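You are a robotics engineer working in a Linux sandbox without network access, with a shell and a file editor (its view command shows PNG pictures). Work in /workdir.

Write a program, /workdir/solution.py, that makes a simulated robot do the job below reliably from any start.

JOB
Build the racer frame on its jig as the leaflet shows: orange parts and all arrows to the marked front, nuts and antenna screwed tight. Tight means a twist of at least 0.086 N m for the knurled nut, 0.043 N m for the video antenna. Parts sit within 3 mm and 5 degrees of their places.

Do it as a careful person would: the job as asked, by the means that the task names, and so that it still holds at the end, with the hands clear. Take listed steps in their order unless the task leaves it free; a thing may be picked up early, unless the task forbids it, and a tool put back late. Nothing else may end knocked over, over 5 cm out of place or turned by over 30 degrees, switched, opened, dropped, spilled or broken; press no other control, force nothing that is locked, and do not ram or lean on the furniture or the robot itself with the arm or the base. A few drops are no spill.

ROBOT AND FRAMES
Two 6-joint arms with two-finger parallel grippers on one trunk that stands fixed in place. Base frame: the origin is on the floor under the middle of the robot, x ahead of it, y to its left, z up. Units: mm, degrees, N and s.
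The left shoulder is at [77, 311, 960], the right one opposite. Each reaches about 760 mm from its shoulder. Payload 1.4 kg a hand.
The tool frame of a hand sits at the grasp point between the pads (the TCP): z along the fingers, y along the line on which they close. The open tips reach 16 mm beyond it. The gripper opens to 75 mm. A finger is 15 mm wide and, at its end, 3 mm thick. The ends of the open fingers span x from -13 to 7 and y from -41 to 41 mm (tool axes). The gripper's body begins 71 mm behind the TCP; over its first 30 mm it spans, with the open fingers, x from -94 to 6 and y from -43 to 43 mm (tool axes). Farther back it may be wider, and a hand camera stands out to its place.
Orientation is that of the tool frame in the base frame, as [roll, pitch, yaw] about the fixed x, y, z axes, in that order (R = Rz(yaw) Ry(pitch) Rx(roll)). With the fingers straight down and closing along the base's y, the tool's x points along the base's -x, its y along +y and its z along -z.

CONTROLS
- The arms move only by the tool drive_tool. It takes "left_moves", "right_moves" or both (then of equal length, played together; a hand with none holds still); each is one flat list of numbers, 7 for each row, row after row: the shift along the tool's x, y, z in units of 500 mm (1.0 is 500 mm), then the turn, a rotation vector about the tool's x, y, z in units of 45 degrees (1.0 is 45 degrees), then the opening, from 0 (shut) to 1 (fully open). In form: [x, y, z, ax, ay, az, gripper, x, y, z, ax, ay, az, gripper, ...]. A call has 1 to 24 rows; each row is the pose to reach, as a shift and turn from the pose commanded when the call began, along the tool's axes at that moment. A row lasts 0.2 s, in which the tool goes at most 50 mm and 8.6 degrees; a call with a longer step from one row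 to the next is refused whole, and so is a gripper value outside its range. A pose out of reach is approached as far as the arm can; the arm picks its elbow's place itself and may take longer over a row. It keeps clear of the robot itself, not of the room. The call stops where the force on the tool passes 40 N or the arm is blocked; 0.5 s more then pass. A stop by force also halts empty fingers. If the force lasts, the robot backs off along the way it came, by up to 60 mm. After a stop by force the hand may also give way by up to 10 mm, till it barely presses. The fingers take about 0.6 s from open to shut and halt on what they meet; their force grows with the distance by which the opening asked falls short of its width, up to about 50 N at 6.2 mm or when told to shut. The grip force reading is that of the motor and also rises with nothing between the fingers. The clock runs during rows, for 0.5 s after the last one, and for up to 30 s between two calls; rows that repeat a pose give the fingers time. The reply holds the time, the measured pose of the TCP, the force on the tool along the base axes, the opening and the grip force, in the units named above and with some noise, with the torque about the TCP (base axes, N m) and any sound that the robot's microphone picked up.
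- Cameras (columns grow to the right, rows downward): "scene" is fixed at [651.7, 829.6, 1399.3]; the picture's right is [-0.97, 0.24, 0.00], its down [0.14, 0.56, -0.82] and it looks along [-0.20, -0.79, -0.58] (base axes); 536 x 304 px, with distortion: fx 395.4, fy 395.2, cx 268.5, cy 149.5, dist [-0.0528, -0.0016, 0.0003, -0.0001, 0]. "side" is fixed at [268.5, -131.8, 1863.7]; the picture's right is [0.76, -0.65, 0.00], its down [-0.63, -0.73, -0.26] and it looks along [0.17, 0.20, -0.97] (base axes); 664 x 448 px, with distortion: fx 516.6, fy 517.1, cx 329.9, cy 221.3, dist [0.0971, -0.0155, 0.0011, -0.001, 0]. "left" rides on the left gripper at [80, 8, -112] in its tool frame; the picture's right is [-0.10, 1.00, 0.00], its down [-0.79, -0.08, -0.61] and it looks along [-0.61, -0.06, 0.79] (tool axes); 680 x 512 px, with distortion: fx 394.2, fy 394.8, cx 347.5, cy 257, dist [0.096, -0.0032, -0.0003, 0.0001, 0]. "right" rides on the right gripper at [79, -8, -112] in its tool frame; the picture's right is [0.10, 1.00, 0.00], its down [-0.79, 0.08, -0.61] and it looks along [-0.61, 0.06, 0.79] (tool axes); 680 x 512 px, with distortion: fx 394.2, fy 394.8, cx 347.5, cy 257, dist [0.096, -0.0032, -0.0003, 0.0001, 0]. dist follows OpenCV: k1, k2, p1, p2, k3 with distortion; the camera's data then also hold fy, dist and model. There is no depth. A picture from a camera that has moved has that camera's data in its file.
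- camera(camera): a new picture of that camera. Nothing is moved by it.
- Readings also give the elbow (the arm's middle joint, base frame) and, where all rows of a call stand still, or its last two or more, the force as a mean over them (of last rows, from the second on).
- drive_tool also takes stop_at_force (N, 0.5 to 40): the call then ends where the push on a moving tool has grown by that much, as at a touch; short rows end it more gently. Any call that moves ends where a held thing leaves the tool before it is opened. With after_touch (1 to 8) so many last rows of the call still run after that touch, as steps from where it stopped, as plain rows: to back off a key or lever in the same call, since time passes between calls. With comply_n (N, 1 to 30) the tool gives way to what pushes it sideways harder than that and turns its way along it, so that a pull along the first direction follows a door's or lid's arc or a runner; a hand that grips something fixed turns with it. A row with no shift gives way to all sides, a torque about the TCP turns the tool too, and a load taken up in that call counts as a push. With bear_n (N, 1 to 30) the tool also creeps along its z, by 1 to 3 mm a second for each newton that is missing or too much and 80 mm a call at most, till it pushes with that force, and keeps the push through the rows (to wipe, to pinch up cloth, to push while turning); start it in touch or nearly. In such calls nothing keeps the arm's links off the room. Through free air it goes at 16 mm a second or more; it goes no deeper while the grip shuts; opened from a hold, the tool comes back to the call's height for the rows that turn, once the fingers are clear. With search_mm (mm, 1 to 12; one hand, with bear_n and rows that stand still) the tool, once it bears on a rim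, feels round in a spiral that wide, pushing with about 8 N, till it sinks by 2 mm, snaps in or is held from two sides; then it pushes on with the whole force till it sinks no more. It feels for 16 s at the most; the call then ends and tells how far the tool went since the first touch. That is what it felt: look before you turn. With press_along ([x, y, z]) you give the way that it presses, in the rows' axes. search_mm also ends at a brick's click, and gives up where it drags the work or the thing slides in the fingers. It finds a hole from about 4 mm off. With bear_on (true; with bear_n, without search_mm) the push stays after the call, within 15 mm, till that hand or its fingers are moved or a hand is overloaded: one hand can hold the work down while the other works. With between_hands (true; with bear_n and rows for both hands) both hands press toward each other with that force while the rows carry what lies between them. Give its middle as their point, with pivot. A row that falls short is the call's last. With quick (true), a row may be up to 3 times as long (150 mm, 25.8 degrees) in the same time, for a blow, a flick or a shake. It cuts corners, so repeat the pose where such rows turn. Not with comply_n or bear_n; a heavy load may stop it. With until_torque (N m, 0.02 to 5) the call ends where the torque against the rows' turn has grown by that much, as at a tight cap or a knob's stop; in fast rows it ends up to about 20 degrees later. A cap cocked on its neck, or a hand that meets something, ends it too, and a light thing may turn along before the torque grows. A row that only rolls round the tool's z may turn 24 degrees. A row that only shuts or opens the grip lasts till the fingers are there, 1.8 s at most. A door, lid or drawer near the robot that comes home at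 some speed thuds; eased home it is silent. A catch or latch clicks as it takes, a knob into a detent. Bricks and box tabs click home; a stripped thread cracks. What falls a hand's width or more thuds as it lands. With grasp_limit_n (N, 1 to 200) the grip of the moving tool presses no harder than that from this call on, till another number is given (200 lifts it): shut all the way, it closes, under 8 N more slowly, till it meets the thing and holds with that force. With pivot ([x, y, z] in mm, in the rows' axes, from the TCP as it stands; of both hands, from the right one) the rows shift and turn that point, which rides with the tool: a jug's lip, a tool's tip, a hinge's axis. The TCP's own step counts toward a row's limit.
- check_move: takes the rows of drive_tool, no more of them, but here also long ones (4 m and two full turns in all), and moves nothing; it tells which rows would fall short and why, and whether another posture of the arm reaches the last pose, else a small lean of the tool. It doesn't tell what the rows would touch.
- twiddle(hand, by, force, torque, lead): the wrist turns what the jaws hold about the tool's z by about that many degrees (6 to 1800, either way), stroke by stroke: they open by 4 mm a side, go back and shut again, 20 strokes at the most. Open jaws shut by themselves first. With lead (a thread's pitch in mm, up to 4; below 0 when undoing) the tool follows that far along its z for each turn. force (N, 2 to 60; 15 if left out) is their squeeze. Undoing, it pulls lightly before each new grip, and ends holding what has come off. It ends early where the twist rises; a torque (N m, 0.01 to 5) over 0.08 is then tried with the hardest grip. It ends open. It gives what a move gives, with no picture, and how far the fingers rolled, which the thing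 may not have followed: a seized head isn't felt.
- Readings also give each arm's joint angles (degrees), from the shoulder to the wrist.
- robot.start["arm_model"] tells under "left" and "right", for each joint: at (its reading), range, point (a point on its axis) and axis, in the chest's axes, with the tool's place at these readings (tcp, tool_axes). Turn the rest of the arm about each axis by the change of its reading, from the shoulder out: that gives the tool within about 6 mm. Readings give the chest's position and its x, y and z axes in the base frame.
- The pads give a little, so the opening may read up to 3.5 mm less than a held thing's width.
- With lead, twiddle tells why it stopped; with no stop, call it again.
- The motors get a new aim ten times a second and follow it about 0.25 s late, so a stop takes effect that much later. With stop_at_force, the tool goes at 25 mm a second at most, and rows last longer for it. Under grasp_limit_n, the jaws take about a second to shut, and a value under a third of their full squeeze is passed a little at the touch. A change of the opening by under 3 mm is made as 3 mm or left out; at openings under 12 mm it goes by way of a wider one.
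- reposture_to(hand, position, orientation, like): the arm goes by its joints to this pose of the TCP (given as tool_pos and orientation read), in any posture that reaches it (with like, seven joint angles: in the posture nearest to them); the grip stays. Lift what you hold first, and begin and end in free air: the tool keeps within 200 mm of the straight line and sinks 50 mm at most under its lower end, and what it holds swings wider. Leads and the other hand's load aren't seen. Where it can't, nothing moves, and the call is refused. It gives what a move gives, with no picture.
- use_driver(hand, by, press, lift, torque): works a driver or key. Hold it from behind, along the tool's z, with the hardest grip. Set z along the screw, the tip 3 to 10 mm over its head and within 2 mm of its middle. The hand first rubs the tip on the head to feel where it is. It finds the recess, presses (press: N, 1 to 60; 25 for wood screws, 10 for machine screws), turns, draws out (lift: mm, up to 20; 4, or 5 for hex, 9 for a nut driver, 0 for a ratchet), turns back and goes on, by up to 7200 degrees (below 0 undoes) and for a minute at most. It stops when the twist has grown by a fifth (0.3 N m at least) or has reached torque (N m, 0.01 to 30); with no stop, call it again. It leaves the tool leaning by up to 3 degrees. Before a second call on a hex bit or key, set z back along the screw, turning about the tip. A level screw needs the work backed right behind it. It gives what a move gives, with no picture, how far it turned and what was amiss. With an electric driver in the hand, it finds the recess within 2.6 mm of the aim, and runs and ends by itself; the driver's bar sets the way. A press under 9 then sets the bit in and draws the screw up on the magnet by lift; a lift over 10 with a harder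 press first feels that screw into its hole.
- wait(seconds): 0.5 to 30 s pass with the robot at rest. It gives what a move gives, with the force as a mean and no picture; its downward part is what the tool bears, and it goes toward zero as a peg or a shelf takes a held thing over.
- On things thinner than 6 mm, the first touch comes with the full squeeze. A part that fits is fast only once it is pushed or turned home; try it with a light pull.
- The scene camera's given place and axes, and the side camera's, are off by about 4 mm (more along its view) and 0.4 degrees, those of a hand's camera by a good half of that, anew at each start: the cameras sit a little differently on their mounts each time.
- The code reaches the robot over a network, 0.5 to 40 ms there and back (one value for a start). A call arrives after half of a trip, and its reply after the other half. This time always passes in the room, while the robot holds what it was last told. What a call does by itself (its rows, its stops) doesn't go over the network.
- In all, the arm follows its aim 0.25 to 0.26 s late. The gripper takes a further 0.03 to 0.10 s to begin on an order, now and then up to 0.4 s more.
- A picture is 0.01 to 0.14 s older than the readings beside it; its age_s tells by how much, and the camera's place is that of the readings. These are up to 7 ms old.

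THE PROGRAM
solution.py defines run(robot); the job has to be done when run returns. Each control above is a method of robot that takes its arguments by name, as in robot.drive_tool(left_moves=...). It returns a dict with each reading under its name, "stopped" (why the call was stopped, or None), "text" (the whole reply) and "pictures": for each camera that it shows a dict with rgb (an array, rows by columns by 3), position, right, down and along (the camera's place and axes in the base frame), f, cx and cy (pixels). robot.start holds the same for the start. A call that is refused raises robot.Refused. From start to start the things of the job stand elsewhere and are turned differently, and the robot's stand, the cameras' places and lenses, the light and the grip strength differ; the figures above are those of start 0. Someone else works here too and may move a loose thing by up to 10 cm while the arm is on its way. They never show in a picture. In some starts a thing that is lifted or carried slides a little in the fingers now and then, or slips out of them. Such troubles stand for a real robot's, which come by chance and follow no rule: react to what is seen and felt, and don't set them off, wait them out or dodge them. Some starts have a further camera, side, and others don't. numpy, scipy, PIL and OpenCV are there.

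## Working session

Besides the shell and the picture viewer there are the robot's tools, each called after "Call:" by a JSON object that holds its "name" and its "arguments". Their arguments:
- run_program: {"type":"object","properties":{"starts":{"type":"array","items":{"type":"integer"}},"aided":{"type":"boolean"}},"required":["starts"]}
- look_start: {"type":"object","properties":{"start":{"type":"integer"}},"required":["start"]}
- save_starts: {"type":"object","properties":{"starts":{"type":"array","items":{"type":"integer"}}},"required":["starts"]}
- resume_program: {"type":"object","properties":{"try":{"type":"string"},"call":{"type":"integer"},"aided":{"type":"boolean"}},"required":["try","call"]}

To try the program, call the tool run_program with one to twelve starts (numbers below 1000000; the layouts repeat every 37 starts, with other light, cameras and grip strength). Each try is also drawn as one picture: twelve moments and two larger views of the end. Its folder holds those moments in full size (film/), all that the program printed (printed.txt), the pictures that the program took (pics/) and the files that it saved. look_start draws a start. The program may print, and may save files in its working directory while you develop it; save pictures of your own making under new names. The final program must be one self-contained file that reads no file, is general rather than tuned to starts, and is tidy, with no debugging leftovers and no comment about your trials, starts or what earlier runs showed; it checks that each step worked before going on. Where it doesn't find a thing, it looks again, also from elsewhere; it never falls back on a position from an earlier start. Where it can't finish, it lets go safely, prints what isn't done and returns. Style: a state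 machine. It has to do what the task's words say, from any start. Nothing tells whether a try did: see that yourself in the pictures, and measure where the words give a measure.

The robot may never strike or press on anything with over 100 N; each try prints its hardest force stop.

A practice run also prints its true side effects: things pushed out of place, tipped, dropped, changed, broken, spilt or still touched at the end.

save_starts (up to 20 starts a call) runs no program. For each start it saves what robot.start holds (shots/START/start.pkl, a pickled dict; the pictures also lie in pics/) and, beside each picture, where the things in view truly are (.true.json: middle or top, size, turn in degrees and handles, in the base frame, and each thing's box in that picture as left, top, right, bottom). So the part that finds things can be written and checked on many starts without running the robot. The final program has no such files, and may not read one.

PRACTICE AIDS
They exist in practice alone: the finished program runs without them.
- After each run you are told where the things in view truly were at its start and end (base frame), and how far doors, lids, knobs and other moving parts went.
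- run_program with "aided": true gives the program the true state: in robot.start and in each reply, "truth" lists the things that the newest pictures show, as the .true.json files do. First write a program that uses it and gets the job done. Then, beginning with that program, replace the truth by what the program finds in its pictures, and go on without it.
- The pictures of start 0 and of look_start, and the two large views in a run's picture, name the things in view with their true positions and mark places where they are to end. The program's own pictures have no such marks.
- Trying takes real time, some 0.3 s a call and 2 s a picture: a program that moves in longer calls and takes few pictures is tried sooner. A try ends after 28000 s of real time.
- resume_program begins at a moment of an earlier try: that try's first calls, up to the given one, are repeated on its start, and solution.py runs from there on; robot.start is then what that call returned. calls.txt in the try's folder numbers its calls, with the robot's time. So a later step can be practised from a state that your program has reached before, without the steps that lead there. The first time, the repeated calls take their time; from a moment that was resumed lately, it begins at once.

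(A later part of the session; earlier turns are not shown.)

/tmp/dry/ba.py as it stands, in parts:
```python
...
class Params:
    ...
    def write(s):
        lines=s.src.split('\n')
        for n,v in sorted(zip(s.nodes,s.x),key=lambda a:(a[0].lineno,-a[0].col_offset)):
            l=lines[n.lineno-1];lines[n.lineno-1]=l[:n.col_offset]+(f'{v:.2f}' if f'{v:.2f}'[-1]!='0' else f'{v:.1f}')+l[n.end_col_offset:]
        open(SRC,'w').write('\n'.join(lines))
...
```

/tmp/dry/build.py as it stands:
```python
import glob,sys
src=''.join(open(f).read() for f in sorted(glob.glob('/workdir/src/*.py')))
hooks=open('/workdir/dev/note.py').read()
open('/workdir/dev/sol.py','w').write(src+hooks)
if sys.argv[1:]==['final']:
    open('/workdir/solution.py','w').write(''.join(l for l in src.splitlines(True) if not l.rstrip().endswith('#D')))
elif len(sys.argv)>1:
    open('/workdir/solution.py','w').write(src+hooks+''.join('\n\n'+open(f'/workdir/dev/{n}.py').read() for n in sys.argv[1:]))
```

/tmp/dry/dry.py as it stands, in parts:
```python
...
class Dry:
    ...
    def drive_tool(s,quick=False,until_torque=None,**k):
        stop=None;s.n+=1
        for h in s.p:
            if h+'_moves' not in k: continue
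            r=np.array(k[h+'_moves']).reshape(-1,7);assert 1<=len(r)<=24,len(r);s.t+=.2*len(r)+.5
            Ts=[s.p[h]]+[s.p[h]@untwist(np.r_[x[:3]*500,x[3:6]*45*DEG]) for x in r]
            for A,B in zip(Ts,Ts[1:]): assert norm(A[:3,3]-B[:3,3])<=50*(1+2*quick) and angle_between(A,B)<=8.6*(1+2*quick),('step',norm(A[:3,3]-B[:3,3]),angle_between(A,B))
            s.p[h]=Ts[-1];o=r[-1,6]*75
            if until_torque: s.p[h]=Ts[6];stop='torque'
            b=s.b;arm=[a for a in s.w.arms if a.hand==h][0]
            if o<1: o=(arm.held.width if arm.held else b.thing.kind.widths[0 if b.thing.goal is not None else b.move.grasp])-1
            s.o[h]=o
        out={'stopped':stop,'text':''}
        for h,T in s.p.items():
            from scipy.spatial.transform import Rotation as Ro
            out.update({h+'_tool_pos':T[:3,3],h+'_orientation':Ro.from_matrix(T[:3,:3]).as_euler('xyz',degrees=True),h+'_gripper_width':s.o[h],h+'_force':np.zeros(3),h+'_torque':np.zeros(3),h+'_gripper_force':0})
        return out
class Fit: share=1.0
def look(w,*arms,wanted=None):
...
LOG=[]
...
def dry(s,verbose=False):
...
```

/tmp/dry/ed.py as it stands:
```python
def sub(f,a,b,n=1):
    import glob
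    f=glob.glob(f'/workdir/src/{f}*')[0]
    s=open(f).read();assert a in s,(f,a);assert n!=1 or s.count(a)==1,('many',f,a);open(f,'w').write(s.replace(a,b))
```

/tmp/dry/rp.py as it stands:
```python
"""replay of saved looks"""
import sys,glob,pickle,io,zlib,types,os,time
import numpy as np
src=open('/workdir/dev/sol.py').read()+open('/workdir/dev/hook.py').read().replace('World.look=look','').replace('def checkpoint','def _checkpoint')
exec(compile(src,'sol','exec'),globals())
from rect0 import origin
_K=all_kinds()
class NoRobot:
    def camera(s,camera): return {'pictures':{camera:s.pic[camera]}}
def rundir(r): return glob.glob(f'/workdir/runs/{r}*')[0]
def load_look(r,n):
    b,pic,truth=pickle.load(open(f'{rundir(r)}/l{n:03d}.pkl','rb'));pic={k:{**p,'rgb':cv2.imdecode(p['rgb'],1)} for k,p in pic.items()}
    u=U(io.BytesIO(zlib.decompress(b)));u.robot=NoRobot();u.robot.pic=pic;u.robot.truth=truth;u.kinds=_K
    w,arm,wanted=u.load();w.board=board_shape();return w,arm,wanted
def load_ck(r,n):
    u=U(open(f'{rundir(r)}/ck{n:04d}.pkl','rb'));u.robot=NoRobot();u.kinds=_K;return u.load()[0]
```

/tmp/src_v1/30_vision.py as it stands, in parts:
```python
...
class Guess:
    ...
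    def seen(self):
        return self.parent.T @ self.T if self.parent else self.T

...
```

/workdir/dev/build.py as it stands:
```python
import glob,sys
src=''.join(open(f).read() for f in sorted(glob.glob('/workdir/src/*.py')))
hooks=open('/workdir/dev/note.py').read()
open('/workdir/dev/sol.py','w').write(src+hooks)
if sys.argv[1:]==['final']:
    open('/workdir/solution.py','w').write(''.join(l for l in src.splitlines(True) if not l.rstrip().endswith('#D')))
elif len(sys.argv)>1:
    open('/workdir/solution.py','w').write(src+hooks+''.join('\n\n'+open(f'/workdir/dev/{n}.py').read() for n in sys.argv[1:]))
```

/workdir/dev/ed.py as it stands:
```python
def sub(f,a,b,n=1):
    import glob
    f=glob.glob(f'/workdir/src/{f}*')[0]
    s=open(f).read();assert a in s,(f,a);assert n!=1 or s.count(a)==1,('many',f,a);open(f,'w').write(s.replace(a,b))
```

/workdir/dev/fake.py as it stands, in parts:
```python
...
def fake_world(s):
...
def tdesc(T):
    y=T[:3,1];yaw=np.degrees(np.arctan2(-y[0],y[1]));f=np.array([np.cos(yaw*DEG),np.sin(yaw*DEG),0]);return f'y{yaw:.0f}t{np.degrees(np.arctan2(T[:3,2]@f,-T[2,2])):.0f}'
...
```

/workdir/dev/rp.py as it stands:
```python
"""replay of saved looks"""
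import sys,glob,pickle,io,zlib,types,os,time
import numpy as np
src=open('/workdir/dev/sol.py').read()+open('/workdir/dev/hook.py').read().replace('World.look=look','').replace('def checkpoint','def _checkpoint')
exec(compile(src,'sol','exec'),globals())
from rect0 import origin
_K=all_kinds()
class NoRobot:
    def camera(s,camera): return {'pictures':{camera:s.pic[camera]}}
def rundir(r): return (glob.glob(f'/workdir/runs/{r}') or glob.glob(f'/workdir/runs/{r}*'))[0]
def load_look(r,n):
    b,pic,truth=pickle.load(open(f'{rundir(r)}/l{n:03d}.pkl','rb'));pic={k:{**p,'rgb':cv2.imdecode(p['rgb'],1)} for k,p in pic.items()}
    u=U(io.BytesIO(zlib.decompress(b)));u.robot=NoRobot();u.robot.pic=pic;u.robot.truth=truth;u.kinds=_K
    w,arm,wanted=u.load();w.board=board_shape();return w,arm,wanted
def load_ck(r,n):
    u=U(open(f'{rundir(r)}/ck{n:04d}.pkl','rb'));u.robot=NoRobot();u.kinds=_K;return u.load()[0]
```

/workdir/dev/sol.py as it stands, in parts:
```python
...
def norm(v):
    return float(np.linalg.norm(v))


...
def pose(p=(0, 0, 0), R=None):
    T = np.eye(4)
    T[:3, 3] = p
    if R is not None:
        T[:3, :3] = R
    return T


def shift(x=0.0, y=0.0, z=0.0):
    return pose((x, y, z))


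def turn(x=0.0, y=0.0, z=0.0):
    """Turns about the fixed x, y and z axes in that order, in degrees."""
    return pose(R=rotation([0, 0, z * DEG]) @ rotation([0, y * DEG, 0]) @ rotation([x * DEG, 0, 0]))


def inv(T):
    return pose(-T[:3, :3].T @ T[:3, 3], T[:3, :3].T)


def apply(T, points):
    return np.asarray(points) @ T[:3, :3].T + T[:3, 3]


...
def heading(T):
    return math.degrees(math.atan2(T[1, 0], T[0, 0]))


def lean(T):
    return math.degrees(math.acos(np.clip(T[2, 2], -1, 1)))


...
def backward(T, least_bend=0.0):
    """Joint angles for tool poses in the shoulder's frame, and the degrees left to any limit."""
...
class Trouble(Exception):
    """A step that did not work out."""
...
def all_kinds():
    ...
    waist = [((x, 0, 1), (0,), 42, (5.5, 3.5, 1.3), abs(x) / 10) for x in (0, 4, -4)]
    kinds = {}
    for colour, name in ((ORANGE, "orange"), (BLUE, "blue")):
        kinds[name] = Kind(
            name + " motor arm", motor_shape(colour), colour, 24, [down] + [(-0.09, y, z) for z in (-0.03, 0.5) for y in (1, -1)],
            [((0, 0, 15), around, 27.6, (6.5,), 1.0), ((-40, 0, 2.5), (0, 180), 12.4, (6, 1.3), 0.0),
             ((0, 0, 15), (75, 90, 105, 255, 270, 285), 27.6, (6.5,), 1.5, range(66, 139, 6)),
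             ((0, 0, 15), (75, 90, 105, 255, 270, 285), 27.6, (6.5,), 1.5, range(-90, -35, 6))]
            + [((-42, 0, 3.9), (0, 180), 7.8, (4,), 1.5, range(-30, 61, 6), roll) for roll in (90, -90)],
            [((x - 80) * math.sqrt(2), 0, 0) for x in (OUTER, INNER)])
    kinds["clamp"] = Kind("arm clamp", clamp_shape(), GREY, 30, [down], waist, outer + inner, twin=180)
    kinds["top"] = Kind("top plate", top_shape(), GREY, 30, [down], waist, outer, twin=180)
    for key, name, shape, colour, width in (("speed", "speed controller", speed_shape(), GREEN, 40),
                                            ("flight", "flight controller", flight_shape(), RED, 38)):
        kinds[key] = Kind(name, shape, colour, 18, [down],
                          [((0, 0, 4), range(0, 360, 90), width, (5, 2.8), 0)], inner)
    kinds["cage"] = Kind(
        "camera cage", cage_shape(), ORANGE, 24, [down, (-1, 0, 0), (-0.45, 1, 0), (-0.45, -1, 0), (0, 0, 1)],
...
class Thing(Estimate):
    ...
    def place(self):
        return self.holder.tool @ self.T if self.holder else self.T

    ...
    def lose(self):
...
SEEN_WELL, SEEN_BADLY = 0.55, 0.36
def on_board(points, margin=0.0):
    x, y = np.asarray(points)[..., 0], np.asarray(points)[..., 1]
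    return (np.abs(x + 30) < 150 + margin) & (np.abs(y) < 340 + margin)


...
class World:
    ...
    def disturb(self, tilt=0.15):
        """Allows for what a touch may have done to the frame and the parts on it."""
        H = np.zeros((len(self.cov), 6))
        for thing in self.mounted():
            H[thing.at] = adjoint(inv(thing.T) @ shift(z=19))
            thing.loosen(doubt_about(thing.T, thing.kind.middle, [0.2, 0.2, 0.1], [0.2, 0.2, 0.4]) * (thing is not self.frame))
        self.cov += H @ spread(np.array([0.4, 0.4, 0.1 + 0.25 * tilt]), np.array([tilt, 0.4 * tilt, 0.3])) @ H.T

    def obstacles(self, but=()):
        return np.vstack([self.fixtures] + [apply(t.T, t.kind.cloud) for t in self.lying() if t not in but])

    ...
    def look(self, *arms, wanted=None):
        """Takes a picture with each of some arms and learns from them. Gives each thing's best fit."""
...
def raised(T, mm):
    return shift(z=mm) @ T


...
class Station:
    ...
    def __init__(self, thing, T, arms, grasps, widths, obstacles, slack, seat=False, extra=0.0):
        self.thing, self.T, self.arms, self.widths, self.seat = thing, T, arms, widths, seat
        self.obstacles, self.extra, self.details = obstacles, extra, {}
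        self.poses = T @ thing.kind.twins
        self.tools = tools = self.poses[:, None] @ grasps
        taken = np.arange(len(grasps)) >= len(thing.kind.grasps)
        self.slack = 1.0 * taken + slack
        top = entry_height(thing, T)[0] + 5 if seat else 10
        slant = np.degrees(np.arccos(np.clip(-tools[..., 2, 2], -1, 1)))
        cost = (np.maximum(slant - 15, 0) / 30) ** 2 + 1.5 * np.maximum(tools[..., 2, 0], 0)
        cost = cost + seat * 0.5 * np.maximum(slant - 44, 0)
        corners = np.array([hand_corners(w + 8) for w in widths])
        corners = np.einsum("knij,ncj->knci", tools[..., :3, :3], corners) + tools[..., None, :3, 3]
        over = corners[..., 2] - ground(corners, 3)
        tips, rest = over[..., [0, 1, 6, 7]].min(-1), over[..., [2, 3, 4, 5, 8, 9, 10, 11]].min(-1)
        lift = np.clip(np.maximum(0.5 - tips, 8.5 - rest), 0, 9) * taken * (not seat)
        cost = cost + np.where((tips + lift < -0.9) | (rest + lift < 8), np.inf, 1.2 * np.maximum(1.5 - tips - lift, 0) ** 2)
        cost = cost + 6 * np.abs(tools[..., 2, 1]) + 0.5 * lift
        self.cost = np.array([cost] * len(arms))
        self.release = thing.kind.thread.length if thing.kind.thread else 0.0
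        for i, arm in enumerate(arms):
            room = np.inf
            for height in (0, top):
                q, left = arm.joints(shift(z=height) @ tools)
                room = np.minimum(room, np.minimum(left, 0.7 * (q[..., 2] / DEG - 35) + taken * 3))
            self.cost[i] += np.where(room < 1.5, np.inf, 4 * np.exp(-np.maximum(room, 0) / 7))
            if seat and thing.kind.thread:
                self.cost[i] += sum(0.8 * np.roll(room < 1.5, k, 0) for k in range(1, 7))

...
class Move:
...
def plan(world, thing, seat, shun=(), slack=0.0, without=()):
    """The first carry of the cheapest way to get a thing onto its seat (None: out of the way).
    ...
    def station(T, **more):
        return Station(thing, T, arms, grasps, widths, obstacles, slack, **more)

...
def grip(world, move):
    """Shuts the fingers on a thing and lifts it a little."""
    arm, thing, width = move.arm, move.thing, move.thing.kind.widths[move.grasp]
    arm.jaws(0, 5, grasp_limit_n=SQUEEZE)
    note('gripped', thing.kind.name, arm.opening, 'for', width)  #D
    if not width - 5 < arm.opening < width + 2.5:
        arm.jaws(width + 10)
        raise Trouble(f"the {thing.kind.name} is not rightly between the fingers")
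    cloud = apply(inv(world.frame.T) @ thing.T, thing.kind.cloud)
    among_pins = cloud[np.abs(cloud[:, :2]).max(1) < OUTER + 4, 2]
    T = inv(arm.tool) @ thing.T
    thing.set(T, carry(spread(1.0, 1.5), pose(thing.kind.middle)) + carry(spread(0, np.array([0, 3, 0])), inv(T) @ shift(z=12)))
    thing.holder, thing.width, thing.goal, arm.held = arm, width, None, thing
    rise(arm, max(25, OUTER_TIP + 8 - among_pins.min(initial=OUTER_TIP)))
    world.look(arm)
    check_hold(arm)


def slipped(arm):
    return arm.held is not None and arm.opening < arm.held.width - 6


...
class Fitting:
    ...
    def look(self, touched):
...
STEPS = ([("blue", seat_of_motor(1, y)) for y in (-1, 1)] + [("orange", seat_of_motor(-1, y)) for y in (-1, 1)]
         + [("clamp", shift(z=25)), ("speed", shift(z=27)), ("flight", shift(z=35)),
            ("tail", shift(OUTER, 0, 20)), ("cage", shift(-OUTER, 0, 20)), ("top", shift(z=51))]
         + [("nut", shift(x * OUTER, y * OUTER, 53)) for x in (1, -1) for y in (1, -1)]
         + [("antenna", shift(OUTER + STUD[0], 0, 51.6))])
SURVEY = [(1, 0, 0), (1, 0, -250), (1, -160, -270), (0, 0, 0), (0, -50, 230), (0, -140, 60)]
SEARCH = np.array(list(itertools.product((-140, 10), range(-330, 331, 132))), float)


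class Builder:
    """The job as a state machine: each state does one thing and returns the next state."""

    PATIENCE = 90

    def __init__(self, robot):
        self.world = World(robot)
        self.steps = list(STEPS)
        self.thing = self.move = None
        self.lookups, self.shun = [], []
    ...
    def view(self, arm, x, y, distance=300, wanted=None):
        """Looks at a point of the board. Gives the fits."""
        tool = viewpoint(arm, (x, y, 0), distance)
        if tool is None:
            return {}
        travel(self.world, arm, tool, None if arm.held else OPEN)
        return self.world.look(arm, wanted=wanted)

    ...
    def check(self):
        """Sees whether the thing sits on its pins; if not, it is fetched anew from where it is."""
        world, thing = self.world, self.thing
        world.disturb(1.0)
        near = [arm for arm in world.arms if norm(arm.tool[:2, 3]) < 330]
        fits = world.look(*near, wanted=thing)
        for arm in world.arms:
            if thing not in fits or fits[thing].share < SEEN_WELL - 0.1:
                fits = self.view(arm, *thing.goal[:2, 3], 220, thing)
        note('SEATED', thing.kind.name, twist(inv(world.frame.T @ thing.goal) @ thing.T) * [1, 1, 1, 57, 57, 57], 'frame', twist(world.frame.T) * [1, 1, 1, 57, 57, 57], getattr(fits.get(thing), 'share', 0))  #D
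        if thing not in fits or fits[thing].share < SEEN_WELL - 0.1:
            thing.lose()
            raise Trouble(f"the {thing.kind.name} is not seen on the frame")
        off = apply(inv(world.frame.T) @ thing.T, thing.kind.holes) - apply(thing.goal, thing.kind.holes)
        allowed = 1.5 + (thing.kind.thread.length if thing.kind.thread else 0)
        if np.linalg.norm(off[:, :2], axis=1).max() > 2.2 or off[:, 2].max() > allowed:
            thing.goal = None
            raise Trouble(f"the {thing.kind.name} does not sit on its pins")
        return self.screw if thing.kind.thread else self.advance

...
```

```bash
cd /workdir/dev; cat > t51.py <<'E'
from rp import *
import rp
print({k:len(v.grasps) for k,v in rp._K.items()})
for i in range(3):
    w,arms,wanted=load_look('024_start11',99);w.built=[w.frame];w.frame.kind.holes=np.array([[0,0,19.]]);t0=time.time()
    w.look(*arms[:1],wanted=wanted);print(time.time()-t0)
E
python3 t51.py | grep -v '^look'
cat > t52.py <<'E'
"""planner over dropped motor arms"""
import sys;sys.path.insert(0,'dev')
from fake import *
rng=np.random.default_rng(int(sys.argv[1]))
for s in map(int,sys.argv[2:]):
  for rep in range(6):
    w=fake_world(s);n=rng.integers(0,4)
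    for key,seat in STEPS[:n]:
        th=[t for t in w.things if t.kind is w.kinds[key] and t.goal is None][0];th.T=seat;th.goal=seat
    key,seat=STEPS[n];th=[t for t in w.things if t.kind is w.kinds[key] and t.goal is None][0];k=th.kind;mid=apply(th.T,k.middle)
    obs=cKDTree(w.obstacles(but=[th]));ri=rng.choice([0,1,2,1,2,3,4])
    for _ in range(999):
        rest=k.rests[ri];p=mid[:2]+rng.normal(0,40,2);T=shift(*p,0)@turn(z=rng.uniform(0,360))@pose(-apply(rest,k.middle)*[1,1,0])@rest
        c=apply(T,k.cloud)
        if not on_board(c).all(): continue
        for z in np.arange(0,9,1.):
            if obs.query(c+[0,0,z])[0].min()>1.6: break
        else: continue
        T=raised(T,z);break
    th.T=T;out=f'{s} n{n} rest {ri} at {apply(T,k.middle).round()} yaw {heading(T):.0f} ';t0=time.time()
    for n in range(5):
        m=plan(w,th,seat)
        if m is None: out+='NONE';break
        G=th.kind.grasps[m.grasp];out+=(f" [{m.cost:.1f} {m.arm.hand[0]} w{th.kind.widths[m.grasp]:.0f} {tdesc(m.tool)}>{tdesc(m.place@G)} l{lean(m.place):.0f} "+(f"rel{m.detail}]" if m.station.seat else f"@{m.place[0,3]:.0f},{m.place[1,3]:.0f}]"))
        th.T=m.place
        if m.station.seat: break
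    print(out,round(time.time()-t0),flush=True)
E
cd ..; python3 dev/t52.py 1 0 10 16 > /tmp/a.txt & python3 dev/t52.py 2 3 31 34 >/tmp/b.txt; wait; cat /tmp/a.txt /tmp/b.txt | cut -c1-220
```

```text
{'orange': 600, 'blue': 600, 'clamp': 137, 'top': 137, 'speed': 128, 'flight': 128, 'cage': 330, 'tail': 338, 'nut': 78, 'antenna': 78}
  found orange motor arm [ 53.07 236.83  13.  ] yaw -22.58 lean 79.17 share 0.80 0.64 0.96 dist 277.33
1.1639113426208496
  found orange motor arm [ 53.17 236.79  12.93] yaw -21.37 lean 78.90 share 0.78 0.64 1.00 dist 275.81
0.9015233516693115
  found orange motor arm [ 53.39 236.98  12.63] yaw -22.30 lean 79.18 share 0.80 0.65 0.96 dist 277.45
0.9364285469055176
0 n1 rest 1 at [ 67. 259.  16.] yaw 124  [23.6 l w28 y34t52>y-120t-36 l0 @-62,118] [4.2 l w28 y-90t42>y-15t42 l0 rel0.0] 4
0 n1 rest 3 at [ 47. 261.  10.] yaw 56  [28.1 l w8 y53t19>y-10t17 l88 @-60,113] [17.0 l w28 y80t-34>y30t54 l0 @-118,102] [4.6 l w28 y-105t42>y-0t42 l0 rel0.0] 6
0 n1 rest 2 at [ 55. 289.  18.] yaw -12  [19.1 l w8 y-12t35>y-50t35 l88 @-106,119] [9.3 l w28 y-140t-40>y-45t48 l0 rel1.5] 6
0 n2 rest 4 at [-100.  264.   16.] yaw -177  [24.6 l w8 y5t8>y10t7 l88 @-140,223] [13.5 l w28 y100t-34>y-30t54 l0 @-98,-212] [2.1 r w28 y-75t24>y90t24 l0 rel0.0] 12
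0 n3 rest 1 at [-25. 234.  19.] yaw -53  [20.6 l w8 y-52t17>y-10t17 l88 @-60,113] [13.0 l w28 y80t-34>y-60t54 l0 @-138,118] [1.4 l w12 y30t24>y-45t24 l0 rel0.0] 13
0 n2 rest 1 at [-122.  238.   20.] yaw 58  [14.7 l w28 y-32t58>y90t-30 l0 @-154,240] [2.6 l w28 y-60t30>y-15t30 l0 rel0.0] 7
10 n2 rest 3 at [-90. 250.  13.] yaw 76  [18.5 l w8 y-106t14>y-10t13 l88 @-150,257] [7.6 r w28 y80t46>y135t-42 l0 rel0.0] 6
10 n2 rest 3 at [-89. 236.   8.] yaw 177  [18.7 l w8 y-5t21>y-10t19 l88 @-150,257] [7.6 r w28 y80t46>y135t-42 l0 rel0.0] 6
10 n2 rest 1 at [-124.  248.   20.] yaw -96  [15.9 l w8 y84t7>y-10t7 l88 @-150,257] [7.6 r w28 y80t46>y135t-42 l0 rel0.0] 6
10 n1 rest 3 at [ 74. 218.  15.] yaw -122 NONE 3
10 n3 rest 3 at [-64. 247.   8.] yaw -179  [25.2 l w8 y-1t27>y-40t25 l88 @-131,164] [13.5 l w28 y-130t-35>y-60t54 l0 @-153,119] [1.7 r w28 y60t24>y-0t24 l0 rel0.0] 21
10 n1 rest 4 at [ 62. 219.  11.] yaw 81 NONE 4
16 n2 rest 3 at [-99. 211.  13.] yaw 142  [18.5 r w8 y140t19>y50t17 l88 @-66,-129] [7.4 r w28 y-40t52>y135t-36 l0 rel0.0] 6
16 n3 rest 2 at [ 21. 272.  17.] yaw 138  [11.0 l w28 y47t-41>y30t48 l0 rel0.0] 3
16 n2 rest 0 at [-125.  238.   20.] yaw 152  [2.1 l w28 y-88t18>y-15t18 l0 rel0.0] 0
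16 n1 rest 2 at [ 25. 264.  18.] yaw -63  [14.3 l w28 y27t52>y75t-36 l0 @43,129] [1.8 l w28 y-60t24>y-0t24 l0 rel0.0] 7
16 n2 rest 3 at [-105.  221.   11.] yaw -68  [19.1 l w8 y-70t-1>y-10t-1 l88 @-60,223] [7.8 l w28 y80t-40>y-45t48 l0 rel0.0] 5
16 n2 rest 3 at [-68. 235.   8.] yaw -170  [18.3 l w8 y7t8>y5t7 l88 @-115,126] [7.2 r w28 y95t46>y135t-42 l0 rel0.0] 5
3 n3 rest 1 at [-19. 220.  19.] yaw 38  [7.4 l w28 y-51t53>y60t-36 l0 rel0.0] 0
3 n1 rest 2 at [ 23. 176.  12.] yaw 171  [22.8 l w8 y-9t19>y10t19 l88 @-40,113] [14.8 l w28 y100t-34>y-45t54 l0 rel14.0] 11
3 n2 rest 2 at [-156.  232.   20.] yaw -67  [7.5 r w28 y22t53>y-60t-36 l0 rel0.0] 0
3 n2 rest 0 at [-90. 231.  20.] yaw -8  [2.4 l w28 y52t30>y-75t30 l0 rel0.0] 0
3 n3 rest 2 at [ 33. 239.  20.] yaw -142  [6.5 l w28 y-52t46>y-135t-42 l0 rel0.0] 0
3 n0 rest 2 at [-69. 266.  18.] yaw -68  [16.0 l w28 y22t52>y90t-36 l0 @-66,120] [3.5 r w28 y45t42>y0t42 l0 rel0.0] 3
31 n3 rest 1 at [ 55. 205.  19.] yaw -157  [15.7 l w8 y23t25>y-100t25 l88 @-103,130] [7.9 l w28 y-10t53>y60t-36 l0 rel0.0] 6
31 n2 rest 2 at [-100.  201.   17.] yaw 83  [15.8 l w8 y83t23>y-50t23 l88 @-76,-181] [7.8 r w28 y40t53>y-60t-36 l0 rel0.0] 4
31 n1 rest 2 at [ 96. 227.  20.] yaw 88  [29.4 l w28 y-2t26>y70t26 l88 @-148,136] [14.3 l w28 y70t-34>y-30t54 l0 @-108,-112] [2.6 l w28 y15t30>y-0t30 l0 rel0.0] 12
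31 n2 rest 2 at [-84. 257.  19.] yaw -100  [14.2 l w28 y-10t52>y-90t-36 l0 @-124,240] [1.7 l w28 y-45t18>y-0t18 l0 rel0.0] 9
31 n1 rest 4 at [ 15. 282.  16.] yaw 16  [21.3 l w8 y19t26>y-50t23 l88 @-106,119] [8.9 l w28 y-140t-40>y-45t48 l0 rel1.5] 5
31 n3 rest 3 at [ 63. 267.   8.] yaw 105  [21.1 l w28 y8t45>y-25t16 l88 @-83,141] [7.8 l w28 y-25t53>y60t-36 l0 rel0.0] 8
34 n1 rest 3 at [ 59. 209.  10.] yaw 109  [25.4 l w8 y-73t21>y-25t19 l88 @-31,167] [14.6 r w28 y65t47>y-105t-42 l0 @-72,-282] [2.1 r w12 y-30t18>y45t18 l0 rel0.0] 15
34 n0 rest 1 at [-50. 168.  19.] yaw 129  [14.2 r w28 y39t46>y-105t-42 l0 @-67,-281] [1.4 r w12 y-15t0>y-45t0 l0 rel0.0] 7
34 n0 rest 2 at [-71. 267.  20.] yaw 56  [21.4 l w28 y-33t-36>y-15t54 l0 @-58,168] [1.1 r w12 y60t18>y-45t18 l0 rel0.0] 8
34 n1 rest 1 at [ 46. 161.  19.] yaw 88  [15.0 r w28 y-2t46>y-120t-42 l0 @-72,-282] [2.1 r w12 y-30t18>y45t18 l0 rel0.0] 5
34 n0 rest 0 at [-47. 249.  20.] yaw -172  [5.5 r w28 y173t-12>y-60t-12 l0 rel0.0] 0
34 n1 rest 2 at [ 16. 288.  12.] yaw 14  [22.3 l w8 y14t-1>y55t-1 l88 @-111,157] [13.9 r w28 y-35t-34>y-30t54 l0 @-78,-202] [1.4 r w12 y60t18>y45t18 l0 rel0.0] 10
```

```bash
cd /workdir && cat > /tmp/e4.py <<'E'
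import sys;sys.path.insert(0,'/workdir/dev')
from ed import sub
sub('70','''seat * 0.5 * np.maximum(slant - 44, 0)''','''seat * (0.5 * np.maximum(slant - 44, 0) + 12 * np.maximum(tools[..., 2, 0] - 0.15, 0))''')
sub('50','''            + [((-42, 0, 3.9), (0, 180), 7.8, (4,), 1.5, range(-30, 61, 6), roll) for roll in (90, -90)],
''','''            + [((x, 0, width / 2), (0, 180), width, (4,), cost, range(-30, 61, 6), roll)
               for x, width, cost in ((-42, 7.8, 1.5), (-66, 5, 6)) for roll in (90, -90)],
''')
sub('75','''arm.opening < arm.held.width - 6''','''arm.opening < max(arm.held.width - 6, 1.2)''')
sub('75','''    if not width - 5 < arm.opening < width + 2.5:''','''    if not max(width - 5, 1.2) < arm.opening < width + 2.5:''')
sub('80','''        fits = world.look(*near, wanted=thing)
        for arm in world.arms:
            if thing not in fits or fits[thing].share < SEEN_WELL - 0.1:
                fits = self.view(arm, *thing.goal[:2, 3], 220, thing)
''','''        fits = world.look(*near, wanted=thing)
        for arm in world.arms:
            if not (seen(thing, fits) and self.on_pins()):
                world.disturb(1.0)
                fits = self.view(arm, *thing.goal[:2, 3], 220, thing) or fits
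''')
sub('80','''        if thing not in fits or fits[thing].share < SEEN_WELL - 0.1:
            thing.lose()
            raise Trouble(f"the {thing.kind.name} is not seen on the frame")
        off = apply(inv(world.frame.T) @ thing.T, thing.kind.holes) - apply(thing.goal, thing.kind.holes)
        allowed = 1.5 + (thing.kind.thread.length if thing.kind.thread else 0)
        if np.linalg.norm(off[:, :2], axis=1).max() > 2.2 or off[:, 2].max() > allowed:
            thing.goal = None
            raise Trouble(f"the {thing.kind.name} does not sit on its pins")
        return self.screw if thing.kind.thread else self.advance
''','''        if not seen(thing, fits):
            thing.lose()
            raise Trouble(f"the {thing.kind.name} is not seen on the frame")
        if not self.on_pins():
            thing.goal = None
            raise Trouble(f"the {thing.kind.name} does not sit on its pins")
        return self.screw if thing.kind.thread else self.advance

    def on_pins(self):
        thing, thread = self.thing, self.thing.kind.thread
        off = apply(inv(self.world.frame.T) @ thing.T, thing.kind.holes) - apply(thing.goal, thing.kind.holes)
        return np.linalg.norm(off[:, :2], axis=1).max() < 2.2 and off[:, 2].max() < (thread.length + 2.2 if thread else 1.5)
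''')
sub('80','''class Builder:
''','''def seen(thing, fits):
    return thing in fits and fits[thing].share > SEEN_WELL - 0.1


class Builder:
''')
sub('80','''SEARCH = np.array(list(itertools.product((-140, 10), range(-330, 331, 132))), float)

''','''SEARCH = np.array(list(itertools.product((-140, 10), range(-330, 331, 132))), float)

''')
s=open('/workdir/dev/dry.py').read()
s=s.replace("            s.p[h]=Ts[-1];o=","            a_=[a for a in s.w.arms if a.hand==h][0];room=backward(inv(a_.shoulder)@np.array(Ts))[1].min()\n            if room<-.5: LOG.append(f'LIMIT {h} {room:.1f} '+traceback.extract_stack()[-5].name+' '+traceback.extract_stack()[-6].name)\n            s.p[h]=Ts[-1];o=")
s=s.replace("class Fit: share=1.0","class Fit: share=1.0;edges=[0]")
open('/workdir/dev/dry.py','w').write(s)
E
python3 /tmp/e4.py; python3 dev/build.py; python3 dev/dry.py 0v 16 > /tmp/a.txt & python3 dev/dry.py 10v 34 >/tmp/b.txt; wait; grep -v 'PLAN' /tmp/a.txt /tmp/b.txt | cut -c1-180 | uniq -c
```

```text
      1 /tmp/a.txt:start 0 missing [] left 0 sim 1397 cpu 44 calls 528 picks 18
      1 /tmp/a.txt:     NOTE sweep left y30t60 30 -85
      1 /tmp/a.txt:     NOTE sweep right y80t60 80 -25
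      1 /tmp/a.txt:     NOTE sweep left y40t42 40 -95
      1 /tmp/a.txt:     NOTE sweep right y95t54 95 -35
      1 /tmp/a.txt:     NOTE sweep left y25t66 25 -75
      1 /tmp/a.txt:start 16 missing [] left 0 sim 1278 cpu 55 calls 414 picks 15
      1 /tmp/a.txt:     LIMIT right -1.0 approach run
      1 /tmp/a.txt:     LIMIT right -1.0 settle approach
      1 /tmp/b.txt:start 10 missing [] left 0 sim 1356 cpu 49 calls 513 picks 19
      1 /tmp/b.txt:     NOTE sweep right y80t48 80 -40
      1 /tmp/b.txt:     NOTE sweep right y80t48 80 -50
      1 /tmp/b.txt:     NOTE sweep right y95t36 95 -50
      1 /tmp/b.txt:     NOTE sweep right y95t24 95 -65
      1 /tmp/b.txt:     NOTE sweep right y75t66 75 -45
      1 /tmp/b.txt:start 34 missing [] left 0 sim 1249 cpu 58 calls 403 picks 16
```

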